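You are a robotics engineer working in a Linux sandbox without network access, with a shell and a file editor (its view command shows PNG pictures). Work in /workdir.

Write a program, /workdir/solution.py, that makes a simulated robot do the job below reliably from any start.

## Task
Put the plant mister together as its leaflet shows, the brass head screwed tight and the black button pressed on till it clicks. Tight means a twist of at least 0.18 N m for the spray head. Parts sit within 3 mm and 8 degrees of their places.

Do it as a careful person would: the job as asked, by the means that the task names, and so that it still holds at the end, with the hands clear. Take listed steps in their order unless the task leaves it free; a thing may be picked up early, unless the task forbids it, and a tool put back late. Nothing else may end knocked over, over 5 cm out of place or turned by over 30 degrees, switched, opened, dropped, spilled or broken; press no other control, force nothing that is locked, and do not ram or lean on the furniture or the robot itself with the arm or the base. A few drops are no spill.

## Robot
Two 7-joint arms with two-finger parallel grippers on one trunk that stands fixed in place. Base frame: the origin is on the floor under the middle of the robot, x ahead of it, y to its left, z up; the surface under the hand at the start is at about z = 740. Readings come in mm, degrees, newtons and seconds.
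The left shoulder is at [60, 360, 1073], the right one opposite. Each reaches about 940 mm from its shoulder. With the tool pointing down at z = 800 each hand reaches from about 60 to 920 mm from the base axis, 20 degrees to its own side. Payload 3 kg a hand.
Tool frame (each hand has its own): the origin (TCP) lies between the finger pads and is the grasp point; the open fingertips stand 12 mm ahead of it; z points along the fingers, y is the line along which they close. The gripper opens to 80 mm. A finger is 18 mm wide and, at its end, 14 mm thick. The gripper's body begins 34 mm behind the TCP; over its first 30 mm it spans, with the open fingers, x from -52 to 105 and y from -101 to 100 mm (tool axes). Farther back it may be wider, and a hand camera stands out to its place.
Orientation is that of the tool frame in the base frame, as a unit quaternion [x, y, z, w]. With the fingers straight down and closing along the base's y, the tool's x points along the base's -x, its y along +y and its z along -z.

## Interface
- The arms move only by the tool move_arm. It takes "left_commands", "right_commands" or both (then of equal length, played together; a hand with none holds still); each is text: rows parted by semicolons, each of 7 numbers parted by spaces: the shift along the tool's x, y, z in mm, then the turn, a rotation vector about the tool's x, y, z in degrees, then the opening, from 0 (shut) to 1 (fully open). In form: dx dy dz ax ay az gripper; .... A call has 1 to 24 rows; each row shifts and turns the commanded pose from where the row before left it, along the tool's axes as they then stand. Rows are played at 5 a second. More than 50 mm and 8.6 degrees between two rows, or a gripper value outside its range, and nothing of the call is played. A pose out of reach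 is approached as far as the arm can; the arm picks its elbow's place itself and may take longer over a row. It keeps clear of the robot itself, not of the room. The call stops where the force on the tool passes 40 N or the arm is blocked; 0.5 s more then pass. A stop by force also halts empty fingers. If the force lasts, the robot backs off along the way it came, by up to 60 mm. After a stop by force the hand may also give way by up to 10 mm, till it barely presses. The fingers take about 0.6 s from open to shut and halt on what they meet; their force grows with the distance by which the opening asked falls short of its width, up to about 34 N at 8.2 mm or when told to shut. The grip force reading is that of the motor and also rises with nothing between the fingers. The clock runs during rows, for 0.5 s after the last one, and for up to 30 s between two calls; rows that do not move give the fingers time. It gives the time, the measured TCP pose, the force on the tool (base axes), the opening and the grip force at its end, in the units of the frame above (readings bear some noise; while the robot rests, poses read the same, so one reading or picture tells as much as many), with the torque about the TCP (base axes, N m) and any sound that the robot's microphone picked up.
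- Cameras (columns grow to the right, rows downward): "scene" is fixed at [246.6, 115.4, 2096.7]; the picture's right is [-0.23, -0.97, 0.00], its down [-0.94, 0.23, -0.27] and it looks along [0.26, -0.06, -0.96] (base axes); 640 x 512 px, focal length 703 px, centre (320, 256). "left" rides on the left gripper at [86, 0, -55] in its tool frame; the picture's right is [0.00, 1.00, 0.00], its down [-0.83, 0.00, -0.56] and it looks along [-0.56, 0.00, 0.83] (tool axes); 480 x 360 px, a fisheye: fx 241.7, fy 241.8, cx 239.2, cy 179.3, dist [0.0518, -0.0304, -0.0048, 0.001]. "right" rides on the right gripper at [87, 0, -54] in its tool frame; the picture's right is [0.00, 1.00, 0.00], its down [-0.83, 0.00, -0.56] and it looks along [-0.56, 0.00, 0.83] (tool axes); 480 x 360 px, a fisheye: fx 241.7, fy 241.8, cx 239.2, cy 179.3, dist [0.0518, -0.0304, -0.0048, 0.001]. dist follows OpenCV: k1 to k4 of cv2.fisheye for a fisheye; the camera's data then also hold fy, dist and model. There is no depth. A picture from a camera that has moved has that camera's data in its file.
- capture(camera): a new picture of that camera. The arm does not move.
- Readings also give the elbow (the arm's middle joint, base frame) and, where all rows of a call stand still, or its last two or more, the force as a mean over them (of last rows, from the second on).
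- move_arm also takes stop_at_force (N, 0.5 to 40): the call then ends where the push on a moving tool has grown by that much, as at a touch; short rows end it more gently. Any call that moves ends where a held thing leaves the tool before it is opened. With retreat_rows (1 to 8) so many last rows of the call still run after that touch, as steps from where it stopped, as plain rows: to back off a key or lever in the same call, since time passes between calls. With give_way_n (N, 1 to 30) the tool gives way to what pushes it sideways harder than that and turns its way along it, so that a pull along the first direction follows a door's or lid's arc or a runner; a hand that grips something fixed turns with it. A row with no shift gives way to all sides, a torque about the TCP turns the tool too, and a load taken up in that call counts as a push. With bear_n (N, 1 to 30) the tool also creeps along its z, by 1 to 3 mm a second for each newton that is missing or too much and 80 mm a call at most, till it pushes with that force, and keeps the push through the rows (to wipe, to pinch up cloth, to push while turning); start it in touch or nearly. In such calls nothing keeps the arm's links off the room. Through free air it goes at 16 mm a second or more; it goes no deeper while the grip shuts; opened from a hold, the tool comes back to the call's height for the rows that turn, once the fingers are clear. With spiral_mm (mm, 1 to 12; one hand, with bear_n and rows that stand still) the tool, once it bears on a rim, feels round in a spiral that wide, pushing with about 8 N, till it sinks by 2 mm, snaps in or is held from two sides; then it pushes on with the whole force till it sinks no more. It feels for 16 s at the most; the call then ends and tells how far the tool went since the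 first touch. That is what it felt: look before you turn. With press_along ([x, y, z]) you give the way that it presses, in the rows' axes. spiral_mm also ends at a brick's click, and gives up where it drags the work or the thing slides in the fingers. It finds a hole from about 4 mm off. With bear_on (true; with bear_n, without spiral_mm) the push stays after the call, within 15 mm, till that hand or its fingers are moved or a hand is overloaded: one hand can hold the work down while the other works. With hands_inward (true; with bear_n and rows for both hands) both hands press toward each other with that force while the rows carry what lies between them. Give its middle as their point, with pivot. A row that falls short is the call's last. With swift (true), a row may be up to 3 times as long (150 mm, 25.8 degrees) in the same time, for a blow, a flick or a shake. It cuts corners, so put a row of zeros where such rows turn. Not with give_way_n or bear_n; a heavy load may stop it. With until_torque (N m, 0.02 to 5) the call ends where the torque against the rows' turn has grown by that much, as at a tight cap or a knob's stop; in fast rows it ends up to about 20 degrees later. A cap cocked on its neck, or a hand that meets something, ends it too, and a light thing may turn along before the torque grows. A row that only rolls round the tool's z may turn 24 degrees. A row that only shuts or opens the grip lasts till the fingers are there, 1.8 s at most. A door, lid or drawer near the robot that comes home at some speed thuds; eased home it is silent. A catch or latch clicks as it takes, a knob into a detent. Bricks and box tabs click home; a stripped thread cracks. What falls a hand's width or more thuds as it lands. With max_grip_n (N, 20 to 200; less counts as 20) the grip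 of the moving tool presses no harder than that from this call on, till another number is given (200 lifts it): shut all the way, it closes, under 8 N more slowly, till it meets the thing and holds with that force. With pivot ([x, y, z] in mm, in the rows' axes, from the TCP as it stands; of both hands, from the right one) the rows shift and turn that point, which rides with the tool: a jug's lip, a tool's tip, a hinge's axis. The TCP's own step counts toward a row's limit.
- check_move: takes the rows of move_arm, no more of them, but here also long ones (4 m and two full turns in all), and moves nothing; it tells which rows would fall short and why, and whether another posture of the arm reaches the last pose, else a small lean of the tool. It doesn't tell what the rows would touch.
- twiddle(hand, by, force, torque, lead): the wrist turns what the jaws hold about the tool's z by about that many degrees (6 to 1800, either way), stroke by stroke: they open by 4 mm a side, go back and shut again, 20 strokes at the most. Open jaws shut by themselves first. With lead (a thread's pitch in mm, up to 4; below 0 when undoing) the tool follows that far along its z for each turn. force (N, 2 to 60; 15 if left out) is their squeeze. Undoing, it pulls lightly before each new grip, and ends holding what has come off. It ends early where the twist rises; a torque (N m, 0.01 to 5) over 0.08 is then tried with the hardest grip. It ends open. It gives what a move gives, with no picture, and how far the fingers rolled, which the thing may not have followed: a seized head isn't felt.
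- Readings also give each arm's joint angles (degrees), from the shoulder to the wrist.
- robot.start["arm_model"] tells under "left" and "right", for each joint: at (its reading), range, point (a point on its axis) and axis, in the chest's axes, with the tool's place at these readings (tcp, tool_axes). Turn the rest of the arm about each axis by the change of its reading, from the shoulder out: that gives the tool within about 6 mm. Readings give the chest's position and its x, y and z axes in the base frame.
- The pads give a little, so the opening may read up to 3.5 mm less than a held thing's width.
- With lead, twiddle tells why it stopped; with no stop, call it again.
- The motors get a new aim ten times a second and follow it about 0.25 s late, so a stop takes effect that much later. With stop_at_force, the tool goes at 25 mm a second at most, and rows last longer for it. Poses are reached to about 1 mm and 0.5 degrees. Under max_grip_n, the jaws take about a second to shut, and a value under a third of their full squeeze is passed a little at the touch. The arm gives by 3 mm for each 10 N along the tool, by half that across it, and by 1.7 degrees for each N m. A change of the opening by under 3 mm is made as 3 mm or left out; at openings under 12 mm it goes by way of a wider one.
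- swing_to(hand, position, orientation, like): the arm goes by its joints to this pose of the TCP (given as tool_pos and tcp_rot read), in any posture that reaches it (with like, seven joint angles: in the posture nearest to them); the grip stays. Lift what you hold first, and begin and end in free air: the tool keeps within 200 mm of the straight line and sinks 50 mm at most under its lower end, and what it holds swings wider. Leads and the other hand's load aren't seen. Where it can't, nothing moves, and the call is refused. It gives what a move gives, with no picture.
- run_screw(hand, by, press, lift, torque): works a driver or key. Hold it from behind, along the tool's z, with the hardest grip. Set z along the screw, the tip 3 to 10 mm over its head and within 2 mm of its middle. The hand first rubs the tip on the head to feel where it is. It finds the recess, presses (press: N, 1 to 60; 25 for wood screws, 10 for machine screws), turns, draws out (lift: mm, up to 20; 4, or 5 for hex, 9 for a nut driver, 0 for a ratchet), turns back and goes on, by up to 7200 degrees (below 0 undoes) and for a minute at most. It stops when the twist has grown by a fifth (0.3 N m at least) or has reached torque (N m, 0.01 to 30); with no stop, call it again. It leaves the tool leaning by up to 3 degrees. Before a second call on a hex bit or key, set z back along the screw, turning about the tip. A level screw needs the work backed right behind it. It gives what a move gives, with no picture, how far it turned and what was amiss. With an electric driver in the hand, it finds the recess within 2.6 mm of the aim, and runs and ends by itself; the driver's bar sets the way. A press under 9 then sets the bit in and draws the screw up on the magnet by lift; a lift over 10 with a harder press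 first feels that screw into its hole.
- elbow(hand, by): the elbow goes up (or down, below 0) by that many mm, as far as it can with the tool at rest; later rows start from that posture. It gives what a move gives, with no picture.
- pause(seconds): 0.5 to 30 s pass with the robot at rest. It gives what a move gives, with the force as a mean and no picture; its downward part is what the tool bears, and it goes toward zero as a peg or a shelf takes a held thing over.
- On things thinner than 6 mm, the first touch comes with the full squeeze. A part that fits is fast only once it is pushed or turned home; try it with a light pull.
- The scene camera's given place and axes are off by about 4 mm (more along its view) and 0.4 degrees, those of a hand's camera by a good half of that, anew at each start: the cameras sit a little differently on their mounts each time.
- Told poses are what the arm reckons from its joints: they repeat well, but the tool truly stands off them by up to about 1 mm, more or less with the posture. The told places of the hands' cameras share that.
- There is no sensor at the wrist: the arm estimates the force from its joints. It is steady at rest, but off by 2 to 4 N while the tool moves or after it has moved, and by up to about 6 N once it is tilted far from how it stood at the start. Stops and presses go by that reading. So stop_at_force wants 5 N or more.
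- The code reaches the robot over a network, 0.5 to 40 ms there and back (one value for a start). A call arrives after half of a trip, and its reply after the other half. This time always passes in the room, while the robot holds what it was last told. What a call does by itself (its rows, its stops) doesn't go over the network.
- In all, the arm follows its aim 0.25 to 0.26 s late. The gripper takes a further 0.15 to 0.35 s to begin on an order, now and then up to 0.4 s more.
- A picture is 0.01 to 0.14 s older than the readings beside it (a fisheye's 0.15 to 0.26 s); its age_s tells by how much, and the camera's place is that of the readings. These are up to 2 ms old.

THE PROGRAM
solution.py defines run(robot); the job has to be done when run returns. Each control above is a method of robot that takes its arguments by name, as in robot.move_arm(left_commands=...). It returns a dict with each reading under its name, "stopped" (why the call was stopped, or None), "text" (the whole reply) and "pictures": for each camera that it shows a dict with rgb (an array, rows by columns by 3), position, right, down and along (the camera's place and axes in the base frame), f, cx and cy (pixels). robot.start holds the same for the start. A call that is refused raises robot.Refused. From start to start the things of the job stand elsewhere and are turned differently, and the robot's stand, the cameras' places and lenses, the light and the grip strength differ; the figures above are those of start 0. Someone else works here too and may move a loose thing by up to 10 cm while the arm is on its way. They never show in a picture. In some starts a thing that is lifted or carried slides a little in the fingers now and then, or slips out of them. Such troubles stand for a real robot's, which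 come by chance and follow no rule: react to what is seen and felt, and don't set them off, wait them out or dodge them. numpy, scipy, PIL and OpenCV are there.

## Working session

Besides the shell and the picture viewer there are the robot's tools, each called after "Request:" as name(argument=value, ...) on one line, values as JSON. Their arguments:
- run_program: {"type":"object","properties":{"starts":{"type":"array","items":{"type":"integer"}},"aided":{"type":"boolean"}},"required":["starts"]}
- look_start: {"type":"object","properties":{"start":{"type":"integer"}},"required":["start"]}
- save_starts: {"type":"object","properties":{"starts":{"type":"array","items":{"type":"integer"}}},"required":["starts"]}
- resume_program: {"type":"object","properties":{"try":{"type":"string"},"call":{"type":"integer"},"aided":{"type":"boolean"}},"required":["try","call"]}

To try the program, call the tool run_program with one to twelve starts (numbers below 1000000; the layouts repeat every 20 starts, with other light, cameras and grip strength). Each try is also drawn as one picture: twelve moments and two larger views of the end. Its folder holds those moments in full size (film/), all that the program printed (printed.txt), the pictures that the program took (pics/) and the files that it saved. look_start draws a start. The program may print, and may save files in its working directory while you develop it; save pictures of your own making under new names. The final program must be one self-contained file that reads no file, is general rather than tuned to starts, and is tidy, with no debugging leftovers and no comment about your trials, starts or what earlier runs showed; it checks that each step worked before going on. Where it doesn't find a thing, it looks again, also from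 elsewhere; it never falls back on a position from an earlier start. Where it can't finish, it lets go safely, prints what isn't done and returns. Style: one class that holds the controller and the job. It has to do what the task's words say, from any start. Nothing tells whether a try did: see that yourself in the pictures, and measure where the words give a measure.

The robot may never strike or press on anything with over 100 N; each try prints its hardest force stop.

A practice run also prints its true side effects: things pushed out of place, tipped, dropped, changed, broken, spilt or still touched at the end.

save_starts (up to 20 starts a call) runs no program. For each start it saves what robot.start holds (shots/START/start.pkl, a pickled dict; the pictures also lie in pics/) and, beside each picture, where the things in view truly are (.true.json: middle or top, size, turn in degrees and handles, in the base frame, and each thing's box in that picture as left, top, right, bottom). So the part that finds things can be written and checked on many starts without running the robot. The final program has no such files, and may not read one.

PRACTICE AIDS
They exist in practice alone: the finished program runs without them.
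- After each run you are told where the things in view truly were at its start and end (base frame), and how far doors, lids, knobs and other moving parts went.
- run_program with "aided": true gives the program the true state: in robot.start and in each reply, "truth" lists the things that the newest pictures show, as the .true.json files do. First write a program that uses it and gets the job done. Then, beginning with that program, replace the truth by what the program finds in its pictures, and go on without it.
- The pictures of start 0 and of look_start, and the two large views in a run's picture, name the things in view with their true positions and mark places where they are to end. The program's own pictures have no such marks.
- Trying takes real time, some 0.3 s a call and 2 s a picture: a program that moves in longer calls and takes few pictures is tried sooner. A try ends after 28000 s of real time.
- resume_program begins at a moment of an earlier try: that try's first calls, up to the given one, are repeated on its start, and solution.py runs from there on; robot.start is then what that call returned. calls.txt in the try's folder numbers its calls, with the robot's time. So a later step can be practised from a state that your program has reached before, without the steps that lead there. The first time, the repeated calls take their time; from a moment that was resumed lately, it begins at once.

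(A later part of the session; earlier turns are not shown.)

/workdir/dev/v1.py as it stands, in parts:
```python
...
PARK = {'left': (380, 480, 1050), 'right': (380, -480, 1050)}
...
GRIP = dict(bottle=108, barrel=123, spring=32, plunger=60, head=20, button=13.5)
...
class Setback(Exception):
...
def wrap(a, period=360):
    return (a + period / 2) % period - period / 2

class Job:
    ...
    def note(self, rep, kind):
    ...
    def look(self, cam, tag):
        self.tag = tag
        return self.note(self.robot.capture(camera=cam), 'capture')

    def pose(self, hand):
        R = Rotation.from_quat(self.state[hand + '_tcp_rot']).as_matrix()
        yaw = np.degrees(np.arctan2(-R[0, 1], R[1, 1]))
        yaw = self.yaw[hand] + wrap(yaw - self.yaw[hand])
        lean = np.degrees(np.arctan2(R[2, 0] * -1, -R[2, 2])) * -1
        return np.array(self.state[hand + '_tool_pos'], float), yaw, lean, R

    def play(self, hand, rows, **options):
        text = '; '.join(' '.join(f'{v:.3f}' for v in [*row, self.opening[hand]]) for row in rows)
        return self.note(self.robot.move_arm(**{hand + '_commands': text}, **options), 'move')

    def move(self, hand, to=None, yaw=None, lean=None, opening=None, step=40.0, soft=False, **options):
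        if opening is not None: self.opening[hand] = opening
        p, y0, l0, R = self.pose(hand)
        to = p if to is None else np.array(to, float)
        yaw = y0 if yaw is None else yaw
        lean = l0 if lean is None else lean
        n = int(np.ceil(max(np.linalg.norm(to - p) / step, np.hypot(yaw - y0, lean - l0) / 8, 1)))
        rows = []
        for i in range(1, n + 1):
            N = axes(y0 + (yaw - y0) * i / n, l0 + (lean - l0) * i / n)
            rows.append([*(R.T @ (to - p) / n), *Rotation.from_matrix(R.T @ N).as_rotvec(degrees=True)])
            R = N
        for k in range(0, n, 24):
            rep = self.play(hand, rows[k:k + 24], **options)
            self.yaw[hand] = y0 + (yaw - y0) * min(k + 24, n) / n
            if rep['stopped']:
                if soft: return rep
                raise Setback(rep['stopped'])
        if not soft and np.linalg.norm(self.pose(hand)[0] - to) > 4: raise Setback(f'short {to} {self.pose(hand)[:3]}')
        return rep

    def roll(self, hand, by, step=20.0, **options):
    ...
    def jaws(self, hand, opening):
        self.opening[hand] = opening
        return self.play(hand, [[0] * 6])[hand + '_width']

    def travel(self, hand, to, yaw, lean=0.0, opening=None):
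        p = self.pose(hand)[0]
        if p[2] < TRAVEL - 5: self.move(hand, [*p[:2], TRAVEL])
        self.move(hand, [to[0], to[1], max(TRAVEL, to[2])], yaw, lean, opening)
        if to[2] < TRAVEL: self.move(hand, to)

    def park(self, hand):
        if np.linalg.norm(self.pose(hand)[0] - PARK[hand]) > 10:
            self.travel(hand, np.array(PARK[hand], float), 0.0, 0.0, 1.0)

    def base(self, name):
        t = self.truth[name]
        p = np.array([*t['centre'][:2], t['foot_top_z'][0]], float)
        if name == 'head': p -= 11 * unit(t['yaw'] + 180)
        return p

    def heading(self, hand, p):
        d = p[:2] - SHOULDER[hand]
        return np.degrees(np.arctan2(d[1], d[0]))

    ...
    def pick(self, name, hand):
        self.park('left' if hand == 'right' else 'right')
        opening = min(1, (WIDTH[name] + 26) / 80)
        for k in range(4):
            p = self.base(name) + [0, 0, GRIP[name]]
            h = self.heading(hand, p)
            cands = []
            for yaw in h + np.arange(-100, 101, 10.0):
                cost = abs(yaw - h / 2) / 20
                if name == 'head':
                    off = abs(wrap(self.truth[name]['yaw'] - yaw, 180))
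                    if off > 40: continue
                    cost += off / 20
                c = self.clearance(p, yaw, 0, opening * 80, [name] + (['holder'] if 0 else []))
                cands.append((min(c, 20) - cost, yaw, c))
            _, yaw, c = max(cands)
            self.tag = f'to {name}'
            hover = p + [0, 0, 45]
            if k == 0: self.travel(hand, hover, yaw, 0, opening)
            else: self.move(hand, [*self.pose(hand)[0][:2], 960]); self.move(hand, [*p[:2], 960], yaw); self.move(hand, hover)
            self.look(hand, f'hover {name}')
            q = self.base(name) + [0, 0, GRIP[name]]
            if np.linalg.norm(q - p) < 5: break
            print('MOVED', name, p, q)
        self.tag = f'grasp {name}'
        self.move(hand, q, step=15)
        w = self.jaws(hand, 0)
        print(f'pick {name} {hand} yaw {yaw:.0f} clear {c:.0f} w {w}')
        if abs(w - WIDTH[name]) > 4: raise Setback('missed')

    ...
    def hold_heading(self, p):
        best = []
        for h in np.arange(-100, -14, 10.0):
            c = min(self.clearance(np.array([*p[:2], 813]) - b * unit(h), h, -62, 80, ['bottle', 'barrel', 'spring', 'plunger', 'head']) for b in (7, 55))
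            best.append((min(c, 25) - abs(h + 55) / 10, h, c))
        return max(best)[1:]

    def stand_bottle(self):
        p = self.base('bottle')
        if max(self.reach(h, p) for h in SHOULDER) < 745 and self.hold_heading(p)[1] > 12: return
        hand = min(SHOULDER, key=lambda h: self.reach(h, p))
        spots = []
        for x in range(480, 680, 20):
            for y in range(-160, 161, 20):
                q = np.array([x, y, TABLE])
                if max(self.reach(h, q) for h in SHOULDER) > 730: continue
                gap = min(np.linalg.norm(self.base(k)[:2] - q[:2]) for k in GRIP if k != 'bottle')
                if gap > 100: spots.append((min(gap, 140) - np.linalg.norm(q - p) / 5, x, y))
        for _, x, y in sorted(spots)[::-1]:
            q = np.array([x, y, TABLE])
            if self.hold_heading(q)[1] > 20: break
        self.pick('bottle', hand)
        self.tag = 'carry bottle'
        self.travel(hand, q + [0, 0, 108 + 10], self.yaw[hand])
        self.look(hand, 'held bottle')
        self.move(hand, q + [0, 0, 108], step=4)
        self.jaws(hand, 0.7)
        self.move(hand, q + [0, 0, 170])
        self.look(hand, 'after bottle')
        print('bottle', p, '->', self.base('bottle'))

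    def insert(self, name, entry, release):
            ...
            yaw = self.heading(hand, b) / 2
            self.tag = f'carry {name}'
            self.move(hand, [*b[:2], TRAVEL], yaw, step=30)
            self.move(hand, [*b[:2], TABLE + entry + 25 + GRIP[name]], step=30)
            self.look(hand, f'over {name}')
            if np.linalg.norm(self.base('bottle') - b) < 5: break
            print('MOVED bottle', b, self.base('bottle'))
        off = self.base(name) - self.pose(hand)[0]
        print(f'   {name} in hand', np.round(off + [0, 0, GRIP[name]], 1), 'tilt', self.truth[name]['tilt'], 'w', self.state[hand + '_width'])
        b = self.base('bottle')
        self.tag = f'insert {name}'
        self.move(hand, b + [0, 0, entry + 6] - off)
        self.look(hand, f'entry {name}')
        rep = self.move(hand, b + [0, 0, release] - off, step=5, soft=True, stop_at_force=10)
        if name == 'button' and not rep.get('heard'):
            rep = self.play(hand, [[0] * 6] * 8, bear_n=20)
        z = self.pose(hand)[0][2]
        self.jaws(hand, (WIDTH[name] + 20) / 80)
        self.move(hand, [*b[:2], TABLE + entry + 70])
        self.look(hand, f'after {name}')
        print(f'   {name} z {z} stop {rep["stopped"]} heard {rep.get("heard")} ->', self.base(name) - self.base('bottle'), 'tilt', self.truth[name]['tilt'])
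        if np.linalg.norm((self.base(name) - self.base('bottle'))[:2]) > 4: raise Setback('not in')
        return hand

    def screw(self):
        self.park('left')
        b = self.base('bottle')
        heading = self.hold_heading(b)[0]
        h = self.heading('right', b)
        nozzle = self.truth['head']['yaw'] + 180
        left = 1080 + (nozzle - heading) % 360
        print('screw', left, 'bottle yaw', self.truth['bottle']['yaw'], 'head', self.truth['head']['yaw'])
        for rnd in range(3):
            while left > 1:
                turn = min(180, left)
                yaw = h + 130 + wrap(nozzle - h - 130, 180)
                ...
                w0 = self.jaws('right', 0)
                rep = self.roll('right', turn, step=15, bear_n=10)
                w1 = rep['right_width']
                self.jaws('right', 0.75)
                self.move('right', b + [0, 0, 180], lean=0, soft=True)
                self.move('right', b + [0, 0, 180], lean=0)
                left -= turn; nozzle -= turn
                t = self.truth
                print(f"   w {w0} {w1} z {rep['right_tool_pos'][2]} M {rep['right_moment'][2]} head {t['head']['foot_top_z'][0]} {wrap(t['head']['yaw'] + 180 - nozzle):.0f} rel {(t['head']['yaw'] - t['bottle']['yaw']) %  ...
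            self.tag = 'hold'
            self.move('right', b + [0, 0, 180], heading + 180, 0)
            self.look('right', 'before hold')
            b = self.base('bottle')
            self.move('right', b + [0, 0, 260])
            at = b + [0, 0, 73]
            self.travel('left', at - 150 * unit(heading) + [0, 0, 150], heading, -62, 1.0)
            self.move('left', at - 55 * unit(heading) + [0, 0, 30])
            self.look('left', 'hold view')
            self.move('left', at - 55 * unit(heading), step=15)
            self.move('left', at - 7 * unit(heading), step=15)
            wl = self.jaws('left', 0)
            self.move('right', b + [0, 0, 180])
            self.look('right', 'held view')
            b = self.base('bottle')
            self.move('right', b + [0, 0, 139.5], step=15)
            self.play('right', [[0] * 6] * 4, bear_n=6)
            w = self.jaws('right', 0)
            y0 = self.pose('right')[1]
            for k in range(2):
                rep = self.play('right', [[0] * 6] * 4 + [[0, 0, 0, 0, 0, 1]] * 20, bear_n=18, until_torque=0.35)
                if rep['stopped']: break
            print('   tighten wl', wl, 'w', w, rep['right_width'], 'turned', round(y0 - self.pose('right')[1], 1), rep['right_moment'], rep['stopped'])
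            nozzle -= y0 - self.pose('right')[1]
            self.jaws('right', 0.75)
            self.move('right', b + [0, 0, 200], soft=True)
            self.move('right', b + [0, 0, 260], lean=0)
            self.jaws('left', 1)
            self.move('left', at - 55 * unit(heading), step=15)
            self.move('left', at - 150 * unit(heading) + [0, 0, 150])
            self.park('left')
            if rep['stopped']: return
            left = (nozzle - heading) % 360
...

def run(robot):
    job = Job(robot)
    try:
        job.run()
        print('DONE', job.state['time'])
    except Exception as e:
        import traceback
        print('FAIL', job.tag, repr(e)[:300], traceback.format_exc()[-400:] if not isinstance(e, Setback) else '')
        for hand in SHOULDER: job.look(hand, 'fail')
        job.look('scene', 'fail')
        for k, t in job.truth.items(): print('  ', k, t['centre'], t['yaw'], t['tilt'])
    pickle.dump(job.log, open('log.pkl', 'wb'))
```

View /workdir/runs/014_start2/film.png

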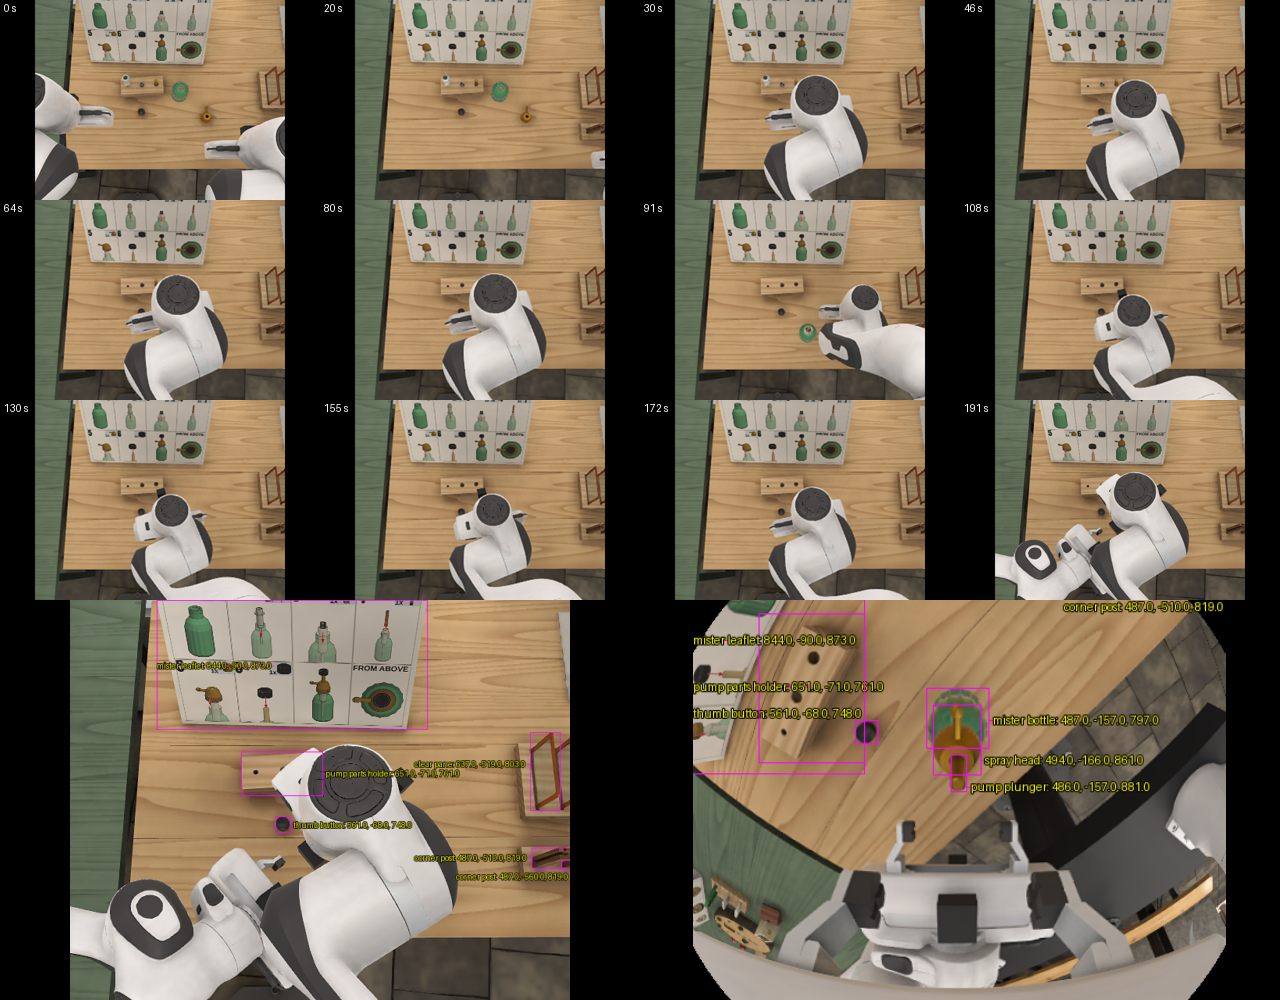

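```bash
cd /workdir; cat > dev/kin.py <<'E'
import pickle, numpy as np
from scipy.spatial.transform import Rotation
from scipy.optimize import least_squares
d=pickle.load(open('/workdir/shots/0/start.pkl','rb')); M=d['arm_model']; CH=np.array(d['chest position'])
def axes(yaw, lean=0.0): return Rotation.from_euler('ZY', [yaw, 180 + lean], degrees=True).as_matrix()
def unit(a): return np.array([np.cos(np.radians(a)),np.sin(np.radians(a)),0])
def fk(h,q):
    m=M[h]; R=np.eye(3); t=np.zeros(3); P=[]
    for i in range(7):
        p=np.array(m['point'][i]); P.append(R@p+t+CH)
        Q=Rotation.from_rotvec(np.array(m['axis'][i])*np.radians(q[i]-m['at'][i])).as_matrix()
        t=R@(p-Q@p)+t; R=R@Q
    return R@np.array(m['tcp'])+t+CH, R@np.array(m['tool_axes']).T, np.array(P)
def ik(h,p,R,q0,w=0.02):
    lo,hi=np.array(M[h]['range']).T
    def f(q):
        a,B,_=fk(h,q); return np.r_[a-p,3*Rotation.from_matrix(R.T@B).as_rotvec(degrees=True),w*(q-q0)]
    s=least_squares(f,np.clip(q0,lo+3,hi-3),bounds=(lo+2,hi-2)); return s.x,np.linalg.norm(s.fun[:6])
E
python - <<'E'
import pickle,sys,numpy as np
sys.path.insert(0,'/workdir/dev')
from kin import *
np.set_printoptions(precision=0,suppress=True,linewidth=200)
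for r,ns in (('014_start0',(148,149,150,151,154,166,167,168,169)),('014_start2',(-7,-6,-5,-4))):
    L=pickle.load(open(f'/workdir/runs/{r}/log.pkl','rb'))
    for n in ns:
        e=L[n]; print(n,np.array(e['left_tool_pos']),np.array(e['left_joint angles']),np.array(e['left_elbow']),fk('left',e['left_joint angles'])[0])
for b in ((600,0),(500,-150),(500,150),(690,0),(480,0),(620,-120),(620,120)):
    h0=np.degrees(np.arctan2(b[1]-360,b[0]-60))
    for dh in (-40,-20,0,20,40):
        h=h0+dh; p=np.array([*b,813])-7*unit(h); s=''
        for q0 in ([-h0,10,0,130,0,-20,0],[-h0,10,0,130,-np.sign(dh+.1)*110,30,-np.sign(dh+.1)*110],[-h0,10,0,130,np.sign(dh+.1)*110,30,np.sign(dh+.1)*110]):
            q,e=ik('left',p,axes(h,-62),np.array(q0,float)); s+=f' {q} e{e:.0f} el{fk("left",q)[2][3]}' if e<3 else ' -'
        print(b,round(h),s)
E
```

```text
148 [ 381.  480. 1051.] [ -1. -38. -18. 156. -13.  62. -10.] [ -73.  383. 1370.] [ 381.  480. 1051.]
149 [ 501.   89. 1010.] [ -10.  -11.   41.  146.  134.   28. -140.] [  72.  307. 1395.] [ 501.   88. 1010.]
150 [500.  89. 963.] [ -13.   -2.   42.  145.  142.   30. -154.] [ 120.  316. 1391.] [501.  89. 963.]
151 [562.  16. 842.] [  -2.   33.   33.  123.  156.   29. -185.] [ 290.  324. 1302.] [564.  16. 843.]
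154 [592. -20. 814.] [   9.   40.   24.  113.  157.   29. -183.] [ 310.  284. 1269.] [593. -20. 814.]
166 [563.  16. 813.] [   7.   34.   24.  123.  155.   34. -182.] [ 295.  299. 1292.] [563.  16. 813.]
167 [502.  88. 962.] [  -2.   -1.   32.  145.  141.   30. -154.] [ 124.  319. 1391.] [502.  88. 962.]
168 [ 502.   88. 1010.] [  -0.   -9.   32.  145.  133.   27. -142.] [  80.  317. 1396.] [ 502.   89. 1011.]
169 [ 379.  480. 1051.] [-45. -40.  23. 156.  17.  62. -34.] [ -20.  235. 1364.] [ 379.  480. 1051.]
-7 [ 381.  481. 1046.] [  7. -40. -26. 156. -18.  62.  -6.] [ -80.  414. 1363.] [ 381.  481. 1047.]
-6 [ 390.  -43. 1009.] [ 126.  -36.  -81.  145. -149.   27.  119.] [ 229.  453. 1337.] [ 389.  -43. 1008.]
-5 [391. -43. 964.] [ 134.  -46.  -92.  147. -155.   35.  114.] [ 278.  468. 1291.] [392. -43. 964.]
-4 [438. -98. 871.] [ 147.  -80. -107.  134. -164.   46.   91.] [ 367.  466. 1105.] [438. -98. 871.]
(600, 0) -74  [-14.  65.  32. 104. -86. -31.  12.] e0 el[ 377.  396. 1142.] [-31.  85.  70.  92. 152. -15. 117.] e0 el[ 372.  456. 1073.] -
(600, 0) -54  - - -
(600, 0) -34  - - -
(600, 0) -14  - [  55.   37.  -19.  116. -146.   32. -187.] e0 el[ 225.  168. 1279.] -
(600, 0) 6  [ 82.  65. -32. 104.  86. -31. -12.] e0 el[ 148.   53. 1141.] [  50.   37.   -9.  115. -113.   42. -207.] e0 el[ 236.  174. 1276.] -
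(500, -150) -89  [  5.  67.  31.  95. -93. -31.  22.] e0 el[ 375.  292. 1129.] [-11.  87.  71.  85. 151. -18. 117.] e0 el[ 386.  345. 1063.] -
(500, -150) -69  - - -
(500, -150) -49  - - -
(500, -150) -29  - [  71.   40.  -20.  110. -144.   29. -187.] e0 el[ 171.  120. 1265.] -
(500, -150) -9  [ 94.  67. -31.  95.  93. -31. -22.] e0 el[  81.   39. 1129.] [  76.   42.  -22.  109. -107.   34. -207.] e0 el[ 155.  107. 1257.] -
(500, 150) -66  [-49.  63.  42. 145. -58. -31. -38.] e0 el[ 303.  558. 1164.] [-63.  75.  67. 128. 150.  -3. 117.] e0 el[ 271.  604. 1121.] -
(500, 150) -46  - - -
(500, 150) -26  - - -
(500, 150) -6  - [  43.   20.   -9.  148. -149.   49. -184.] e0 el[ 204.  246. 1343.] -
(500, 150) 14  [100.  63. -42. 145.  58. -31.  38.] e0 el[  59.   46. 1164.] [  43.   22.   -4.  144. -120.   53. -193.] e0 el[ 206.  234. 1337.] -
(690, 0) -70  [  -9.   76.   33.   70. -118.  -31.   52.] e0 el[ 386.  365. 1083.] [-20.  92.  72.  64. 157. -26. 110.] e0 el[ 383.  392. 1039.] -
(690, 0) -50  [-16.  71.  47. 109. -16. -31. -46.] e0 el[ 381.  388. 1124.] - -
(690, 0) -30  - - -
(690, 0) -10  [ 75.  71. -47. 109.  16. -31.  46.] e0 el[ 199.   69. 1124.] [  52.   47.  -23.   97. -140.   22. -190.] e0 el[ 261.  156. 1231.] -
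(690, 0) 10  [ 68.  76. -33.  70. 118. -31. -52.] e0 el[ 221.   76. 1083.] - -
(480, 0) -81  [-23.  62.  39. 131. -67. -31. -20.] e0 el[ 365.  434. 1164.] [-38.  78.  68. 115. 152.  -6. 117.] e0 el[ 355.  495. 1106.] -
(480, 0) -61  - - -
(480, 0) -41  - - -
(480, 0) -21  - [  60.   26.  -13.  136. -148.   43. -185.] e0 el[ 182.  188. 1322.] -
(480, 0) -1  [104.  62. -39. 131.  67. -31.  20.] e0 el[  33.   47. 1164.] [  58.   27.   -7.  133. -118.   48. -198.] e0 el[ 184.  181. 1316.] -
(620, -120) -81  [   3.   80.   37.   62. -131.  -31.   63.] e1 el[ 380.  294. 1065.] [ -5.  93.  72.  58. 159. -29. 107.] e0 el[ 380.  310. 1033.] -
(620, -120) -61  [  1.  68.  39. 105. -24. -31. -31.] e0 el[ 376.  303. 1133.] - -
(620, -120) -41  - - -
(620, -120) -21  [ 80.  68. -39. 105.  24. -31.  31.] e0 el[ 165.   56. 1133.] [  62.   49.  -23.   94. -139.   20. -191.] e0 el[ 222.  119. 1222.] -
(620, -120) -1  [ 78.  80. -37.  62. 131. -31. -63.] e1 el[ 174.   54. 1065.] - -
(620, 120) -63  [-31.  63.  35. 116. -77. -31.  -2.] e0 el[ 352.  481. 1155.] [-47.  82.  68. 102. 152. -11. 117.] e0 el[ 331.  541. 1088.] -
(620, 120) -43  - - -
(620, 120) -23  - - -
(620, 120) -3  - [  44.   32.  -16.  124. -147.   37. -186.] e0 el[ 245.  214. 1299.] -
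(620, 120) 17  [ 78.  63. -35. 116.  77. -31.   3.] e0 el[ 173.   65. 1155.] [  40.   33.   -9.  123. -115.   44. -203.] e0 el[ 252.  215. 1294.] -
```

```bash
cd /workdir; sed -n 158,162p runs/014_start0/calls.txt | cut -c1-200
python - <<'E'
s=open('/workdir/dev/v1.py').read()
s=s[:s.index('def run(robot):')]+'''
def run(robot):
    j=Job(robot); j.opening={'left':0,'right':0.75}; j.yaw={'left':-50,'right':130}
    j.look('right','x')
    j.opening['right']=0
    rep=j.play('right',[[0]*6],max_grip_n=22); print(rep['right_width'],rep['right_gripper_force'],rep['left_gripper_force'])
    def show(rep):
        t=j.truth; print(f"yaw {j.pose('right')[1]:.1f} z {rep['right_tool_pos'][2]} w {rep['right_width']} F {rep['right_force']} M {rep['right_moment']} | L {j.pose('left')[1]:.1f} {rep['left_force']} {rep['left_moment']} head {t['head']['yaw']} bottle {t['bottle']['yaw']} {rep['stopped']} {rep.get('heard')}")
    show(j.play('right',[[0]*6]*6,bear_n=15,bear_on=True))
    for k in range(9):
        show(j.play('right',[[0,0,0,0,0,1]]*3+[[0]*6]*2,bear_n=15,bear_on=True))
    j.jaws('right',0.75); show(j.state)
'''
open('/workdir/solution.py','w').write(s)
E
```

```text
158 211.5 s move_arm
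159 212.8 s move_arm
160 214.6 s move_arm
161 216.6 s move_arm
162 218.2 s move_arm
```

Request:
resume_program(try="014_start0", call=159, aided=true)

```text
start 0: the program ran to its end; ended at 232 s after 13 calls; force stops 0; side effects: mister bottle is still touched; mister plunger is still touched; picture: runs/015_start0/film.png
truly, at the start (base frame, mm): mister bottle middle [594.0, -36.0, 797.0], turned 178.0 degrees; pump barrel middle [649.0, 225.0, 807.0], turned -63.0 degrees; pump spring middle [669.0, 180.0, 788.0], turned -63.0 degrees; pump plunger middle [692.0, 136.0, 793.0], turned -63.0 degrees; spray head middle [522.0, -145.0, 756.0], turned 89.0 degrees; thumb button middle [753.0, 20.0, 748.0], turned -58.0 degrees; corner post middle [487.0, -310.0, 819.0], turned 0.0 degrees; corner post middle [487.0, -360.0, 819.0], turned -90.0 degrees; corner post middle [487.0, -410.0, 819.0], turned -90.0 degrees; clear pane middle [637.0, -319.0, 803.0], turned 0.0 degrees; clear pane middle [637.0, -363.0, 803.0], turned 0.0 degrees; corner post middle [487.0, -460.0, 819.0], turned 180.0 degrees; post holder middle [487.0, -385.0, 753.0], turned -90.0 degrees; clear pane middle [637.0, -407.0, 803.0], turned 0.0 degrees; clear pane middle [637.0, -451.0, 803.0], turned 0.0 degrees; pane holder middle [637.0, -385.0, 753.0], turned -90.0 degrees
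truly, at the end (base frame, mm): mister bottle middle [598.0, -26.0, 797.0], turned -67.0 degrees; pump barrel middle [597.0, -26.0, 811.0], turned 36.0 degrees; pump spring middle [598.0, -26.0, 834.0], turned 29.0 degrees; pump plunger middle [598.0, -26.0, 881.0], turned 29.0 degrees; spray head middle [605.0, -35.0, 861.0], turned 128.0 degrees; thumb button middle [753.0, 20.0, 748.0], turned -58.0 degrees; pump parts holder middle [669.0, 181.0, 761.0], turned -63.0 degrees; clear pane middle [637.0, -319.0, 803.0], turned 0.0 degrees; corner post middle [487.0, -310.0, 819.0], turned 0.0 degrees; mister leaflet middle [897.0, 98.0, 873.0], turned -92.0 degrees; clear pane middle [637.0, -363.0, 803.0], turned 0.0 degrees; corner post middle [487.0, -360.0, 819.0], turned -90.0 degrees; pane holder middle [637.0, -385.0, 753.0], turned -90.0 degrees; post holder middle [487.0, -385.0, 753.0], turned -90.0 degrees; clear pane middle [637.0, -407.0, 803.0], turned 0.0 degrees; corner post middle [487.0, -410.0, 819.0], turned -90.0 degrees
31.3 20.0 33.9
yaw 130.1 z 877.2 w 31.3 F [-4.5, -3.3, 15.1] M [-0.06, 0.34, 0.02] | L -50.0 [5.3, 0.8, -2.0] [-0.22, 0.27, -0.28] head 130.0 bottle -67.0 None None
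yaw 127.4 z 877.2 w 31.6 F [-3.2, -3.8, 15.8] M [-0.07, 0.08, 0.34] | L -50.3 [5.2, 1.6, -2.1] [-0.25, 0.25, -0.48] head 130.0 bottle -67.0 None None
yaw 124.7 z 877.3 w 31.6 F [-4.1, -4.9, 14.0] M [-0.01, 0.13, 0.56] | L -50.4 [5.2, 1.7, -1.3] [-0.18, 0.16, -0.43] head 129.0 bottle -67.0 None None
yaw 121.7 z 877.2 w 31.9 F [-3.0, -4.5, 15.6] M [0.05, 0.31, 0.39] | L -50.3 [4.9, 1.7, -1.3] [-0.13, 0.32, -0.45] head 128.0 bottle -67.0 None None
yaw 118.8 z 877.2 w 31.9 F [-2.4, -3.4, 14.4] M [-0.1, 0.32, 0.36] | L -50.3 [5.0, 1.9, -1.2] [-0.11, 0.24, -0.56] head 128.0 bottle -67.0 None None
yaw 115.9 z 877.1 w 32.2 F [-4.1, -1.5, 14.4] M [-0.15, 0.21, 0.33] | L -50.3 [5.2, 1.6, -1.2] [-0.05, 0.29, -0.38] head 128.0 bottle -67.0 None None
yaw 112.6 z 877.1 w 32.2 F [-3.2, -2.8, 15.5] M [-0.08, 0.19, 0.29] | L -50.3 [4.9, 2.2, -1.6] [-0.17, 0.05, -0.15] head 128.0 bottle -67.0 None None
yaw 109.5 z 877.2 w 32.2 F [-3.0, -3.2, 14.5] M [0.02, 0.06, 0.21] | L -50.2 [4.7, 2.1, -1.3] [-0.13, 0.25, -0.32] head 128.0 bottle -67.0 None None
yaw 106.3 z 877.2 w 31.9 F [-2.4, -2.0, 15.0] M [-0.04, 0.07, 0.25] | L -50.1 [4.8, 1.9, -1.6] [-0.09, 0.12, -0.29] head 128.0 bottle -67.0 None None
yaw 103.4 z 877.2 w 31.6 F [-1.8, -1.8, 14.6] M [-0.11, 0.1, 0.1] | L -50.1 [4.5, 2.0, -1.3] [-0.15, 0.22, -0.2] head 128.0 bottle -67.0 None None
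yaw 103.4 z 876.6 w 59.7 F [1.1, 0.4, 13.2] M [-0.17, 0.26, 0.17] | L -49.9 [4.2, 1.7, -0.9] [-0.12, 0.18, -0.15] head 128.0 bottle -67.0 None None
```

```bash
cd /workdir; sed -i 's/max_grip_n=22/max_grip_n=200/; s/for k in range(9):/for k in range(16):/; s/\[\[0,0,0,0,0,1\]\]\*3+/[[0,0,0,0,0,1 if k<3 else 2]]*3+/' solution.py; sed -i 's/print(f"yaw {j.pose(.right.)\[1\]:.1f} z .* head/print(f"yaw {j.pose("right")[1]:.1f} w {rep["right_width"]} Mz {rep["right_moment"][2]} | L {j.pose("left")[1]:.1f} {rep["left_moment"][2]} head/' solution.py; tail -12 solution.py
```

```text
def run(robot):
    j=Job(robot); j.opening={'left':0,'right':0.75}; j.yaw={'left':-50,'right':130}
    j.look('right','x')
    j.opening['right']=0
    rep=j.play('right',[[0]*6],max_grip_n=200); print(rep['right_width'],rep['right_gripper_force'],rep['left_gripper_force'])
    def show(rep):
        t=j.truth; print(f"yaw {j.pose("right")[1]:.1f} w {rep["right_width"]} Mz {rep["right_moment"][2]} | L {j.pose("left")[1]:.1f} {rep["left_moment"][2]} head {t['head']['yaw']} bottle {t['bottle']['yaw']} {rep['stopped']} {rep.get('heard')}")
    show(j.play('right',[[0]*6]*6,bear_n=15,bear_on=True))
    for k in range(16):
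        show(j.play('right',[[0,0,0,0,0,1 if k<3 else 2]]*3+[[0]*6]*2,bear_n=15,bear_on=True))
    j.jaws('right',0.75); show(j.state)
```

Request:
resume_program(try="014_start0", call=159, aided=true)

```text
start 0: the program ran to its end; ended at 242 s after 20 calls; force stops 0; side effects: mister bottle is still touched; mister plunger is still touched; picture: runs/016_start0/film.png
truly, at the start (base frame, mm): mister bottle middle [594.0, -36.0, 797.0], turned 178.0 degrees; pump barrel middle [649.0, 225.0, 807.0], turned -63.0 degrees; pump spring middle [669.0, 180.0, 788.0], turned -63.0 degrees; pump plunger middle [692.0, 136.0, 793.0], turned -63.0 degrees; spray head middle [522.0, -145.0, 756.0], turned 89.0 degrees; thumb button middle [753.0, 20.0, 748.0], turned -58.0 degrees; corner post middle [487.0, -310.0, 819.0], turned 0.0 degrees; corner post middle [487.0, -360.0, 819.0], turned -90.0 degrees; corner post middle [487.0, -410.0, 819.0], turned -90.0 degrees; clear pane middle [637.0, -319.0, 803.0], turned 0.0 degrees; clear pane middle [637.0, -363.0, 803.0], turned 0.0 degrees; corner post middle [487.0, -460.0, 819.0], turned 180.0 degrees; post holder middle [487.0, -385.0, 753.0], turned -90.0 degrees; clear pane middle [637.0, -407.0, 803.0], turned 0.0 degrees; clear pane middle [637.0, -451.0, 803.0], turned 0.0 degrees; pane holder middle [637.0, -385.0, 753.0], turned -90.0 degrees
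truly, at the end (base frame, mm): mister bottle middle [602.0, -27.0, 800.0], turned -84.0 degrees; pump plunger middle [594.0, -29.0, 882.0], turned 27.0 degrees; spray head middle [599.0, -39.0, 862.0], turned 106.0 degrees; thumb button middle [753.0, 20.0, 748.0], turned -58.0 degrees; pump parts holder middle [669.0, 181.0, 761.0], turned -63.0 degrees; clear pane middle [637.0, -319.0, 803.0], turned 0.0 degrees; corner post middle [487.0, -310.0, 819.0], turned 0.0 degrees; mister leaflet middle [897.0, 98.0, 873.0], turned -92.0 degrees; clear pane middle [637.0, -363.0, 803.0], turned 0.0 degrees; corner post middle [487.0, -360.0, 819.0], turned -90.0 degrees; pane holder middle [637.0, -385.0, 753.0], turned -90.0 degrees; clear pane middle [637.0, -407.0, 803.0], turned 0.0 degrees; post holder middle [487.0, -385.0, 753.0], turned -90.0 degrees; corner post middle [487.0, -410.0, 819.0], turned -90.0 degrees; clear pane middle [637.0, -451.0, 803.0], turned 0.0 degrees; corner post middle [487.0, -460.0, 819.0], turned 180.0 degrees
31.0 34.2 34.2
yaw 130.2 w 31.0 Mz 0.03 | L -50.0 -0.14 head 130.0 bottle -67.0 None None
yaw 127.5 w 31.0 Mz 0.21 | L -50.2 -0.41 head 129.0 bottle -67.0 None None
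yaw 125.1 w 31.0 Mz 0.42 | L -50.4 -0.51 head 127.0 bottle -67.0 None None
yaw 122.1 w 31.0 Mz 0.44 | L -50.7 -0.61 head 126.0 bottle -67.0 None None
yaw 115.9 w 31.3 Mz 0.44 | L -50.7 -0.45 head 125.0 bottle -67.0 None None
yaw 109.5 w 31.3 Mz 0.29 | L -50.4 -0.36 head 125.0 bottle -67.0 None None
yaw 103.4 w 30.7 Mz 0.29 | L -50.2 -0.33 head 125.0 bottle -67.0 None None
yaw 97.3 w 30.2 Mz 0.17 | L -50.2 -0.2 head 125.0 bottle -67.0 None None
yaw 92.1 w 29.9 Mz 0.61 | L -50.7 -0.57 head 124.0 bottle -67.0 None None
yaw 86.2 w 30.4 Mz 0.6 | L -50.9 -0.65 head 124.0 bottle -68.0 None None
yaw 80.3 w 30.7 Mz 0.85 | L -51.1 -0.71 head 124.0 bottle -68.0 None None
yaw 75.5 w 31.0 Mz 1.32 | L -51.8 -1.3 head 122.0 bottle -69.0 None None
yaw 70.2 w 31.3 Mz 1.51 | L -52.2 -1.67 head 118.0 bottle -72.0 None None
yaw 63.6 w 31.0 Mz 1.37 | L -51.7 -1.39 head 112.0 bottle -78.0 None None
yaw 55.8 w 29.6 Mz 0.24 | L -49.7 -0.12 head 106.0 bottle -84.0 None None
yaw 55.2 w 29.6 Mz 0.23 | L -49.7 -0.15 head 106.0 bottle -84.0 None None
yaw 55.2 w 29.6 Mz 0.21 | L -49.7 -0.13 head 106.0 bottle -84.0 None None
yaw 54.9 w 58.0 Mz 0.18 | L -49.8 -0.21 head 106.0 bottle -84.0 None None
```

```bash
cd /workdir
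python - <<'E'
s=open('/workdir/dev/v1.py').read()
s=s.replace("""        if not soft and np.linalg.norm(self.pose(hand)[0] - to) > 4: raise Setback(f'short {to} {self.pose(hand)[:3]}')
        return rep
""","""        if not soft and np.linalg.norm(self.pose(hand)[0] - to) > 2:
            self.move(hand, to, yaw, lean, soft=True)
            if np.linalg.norm(self.pose(hand)[0] - to) > 4: raise Setback(f'short {to} {self.pose(hand)[:3]} {rep["text"][rep["text"].find("out of"):][:200]}')
        return rep

    def swing(self, hand, to, yaw, lean, like):
        q = Rotation.from_matrix(axes(yaw, lean)).as_quat()
        rep = self.note(self.robot.swing_to(hand=hand, position=[float(v) for v in to], orientation=[float(v) for v in q], like=like), 'swing')
        self.yaw[hand] = yaw
        print('   swing', np.round(rep[hand + '_joint angles']), np.round(self.pose(hand)[0] - to), rep['stopped'])
""")
s=s.replace("""        for h in np.arange(-100, -14, 10.0):
""","""        h0 = self.heading('left', p)
        for h in h0 + np.array([-45, -35, -27, -20, 20, 27, 35, 45.0]):
""").replace("min(c, 25) - abs(h + 55) / 10","min(c, 25) - abs(h - h0 + 27) / 20")
s=s.replace("range(480, 680, 20)","range(520, 680, 20)")
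s=s.replace("""            self.travel('left', at - 150 * unit(heading) + [0, 0, 150], heading, -62, 1.0)
""","""            like = [10, 10, 20, 135, 140, 30, -165] if heading < self.heading('left', b) else [45, 20, -10, 135, -140, 35, -185]
            self.swing('left', at - 150 * unit(heading) + [0, 0, 150], heading, -62, like)
""")
s=s.replace("""            for k in range(2):
                rep = self.play('right', [[0] * 6] * 4 + [[0, 0, 0, 0, 0, 1]] * 20, bear_n=18, until_torque=0.35)
                if rep['stopped']: break
            print('   tighten wl', wl, 'w', w, rep['right_width'], 'turned', round(y0 - self.pose('right')[1], 1), rep['right_moment'], rep['stopped'])
            nozzle -= y0 - self.pose('right')[1]
""","""            a0, b0 = self.truth['head']['yaw'], self.truth['bottle']['yaw']
            rep = self.play('right', [[0] * 6] * 5 + [[0, 0, 0, 0, 0, 1.5]] * 14, bear_n=16)
            went = wrap(a0 - self.truth['head']['yaw'])
            print('   tighten', round(heading - self.heading('left', b)), np.round(rep['left_joint angles']), 'wl', wl, 'w', w, rep['right_width'], 'head', went, 'bottle', wrap(b0 - self.truth['bottle']['yaw']), rep['right_moment'][2], rep['stopped'])
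            nozzle -= went
""")
s=s.replace("""            self.park('left')
            if rep['stopped']: return
""","""            self.swing('left', PARK['left'], 0, 0, [-10, -35, 0, 155, 0, 60, -10])
            if went < 13: return
""")
s=s.replace("""            self.move('right', b + [0, 0, 180])

    def run""","""            self.move('right', b + [0, 0, 180])

    def run""")
s=s.replace("""                print(f"   w {w0} {w1} z""","""                if rep['stopped'] or left < 400: print(f"   w {w0} {w1} z""")
s=s.replace("""        print(f'   {name} in hand',""","""        if np.linalg.norm(off + [0, 0, GRIP[name]]) > 2.5 or self.truth[name]['tilt'] > 2: print(f'   SLID {name}',""")
s=s.replace("""        print(f'   {name} z {z} stop {rep["stopped"]} heard {rep.get("heard")} ->', self.base(name) - self.base('bottle'), 'tilt', self.truth[name]['tilt'])""",
"""        print(f'   z {z} {bool(rep["stopped"])} {rep.get("heard")}', np.round(self.base(name) - self.base('bottle')), self.truth[name]['tilt'])""")
s=s.replace("print(f'pick {name} {hand} yaw {yaw:.0f} clear {c:.0f} w {w}')","print(f'{name} {hand} c{c:.0f} w{w}', end='')")
open('/workdir/dev/v1.py','w').write(s)
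E
cp dev/v1.py solution.py
```

```text
(no output)
```

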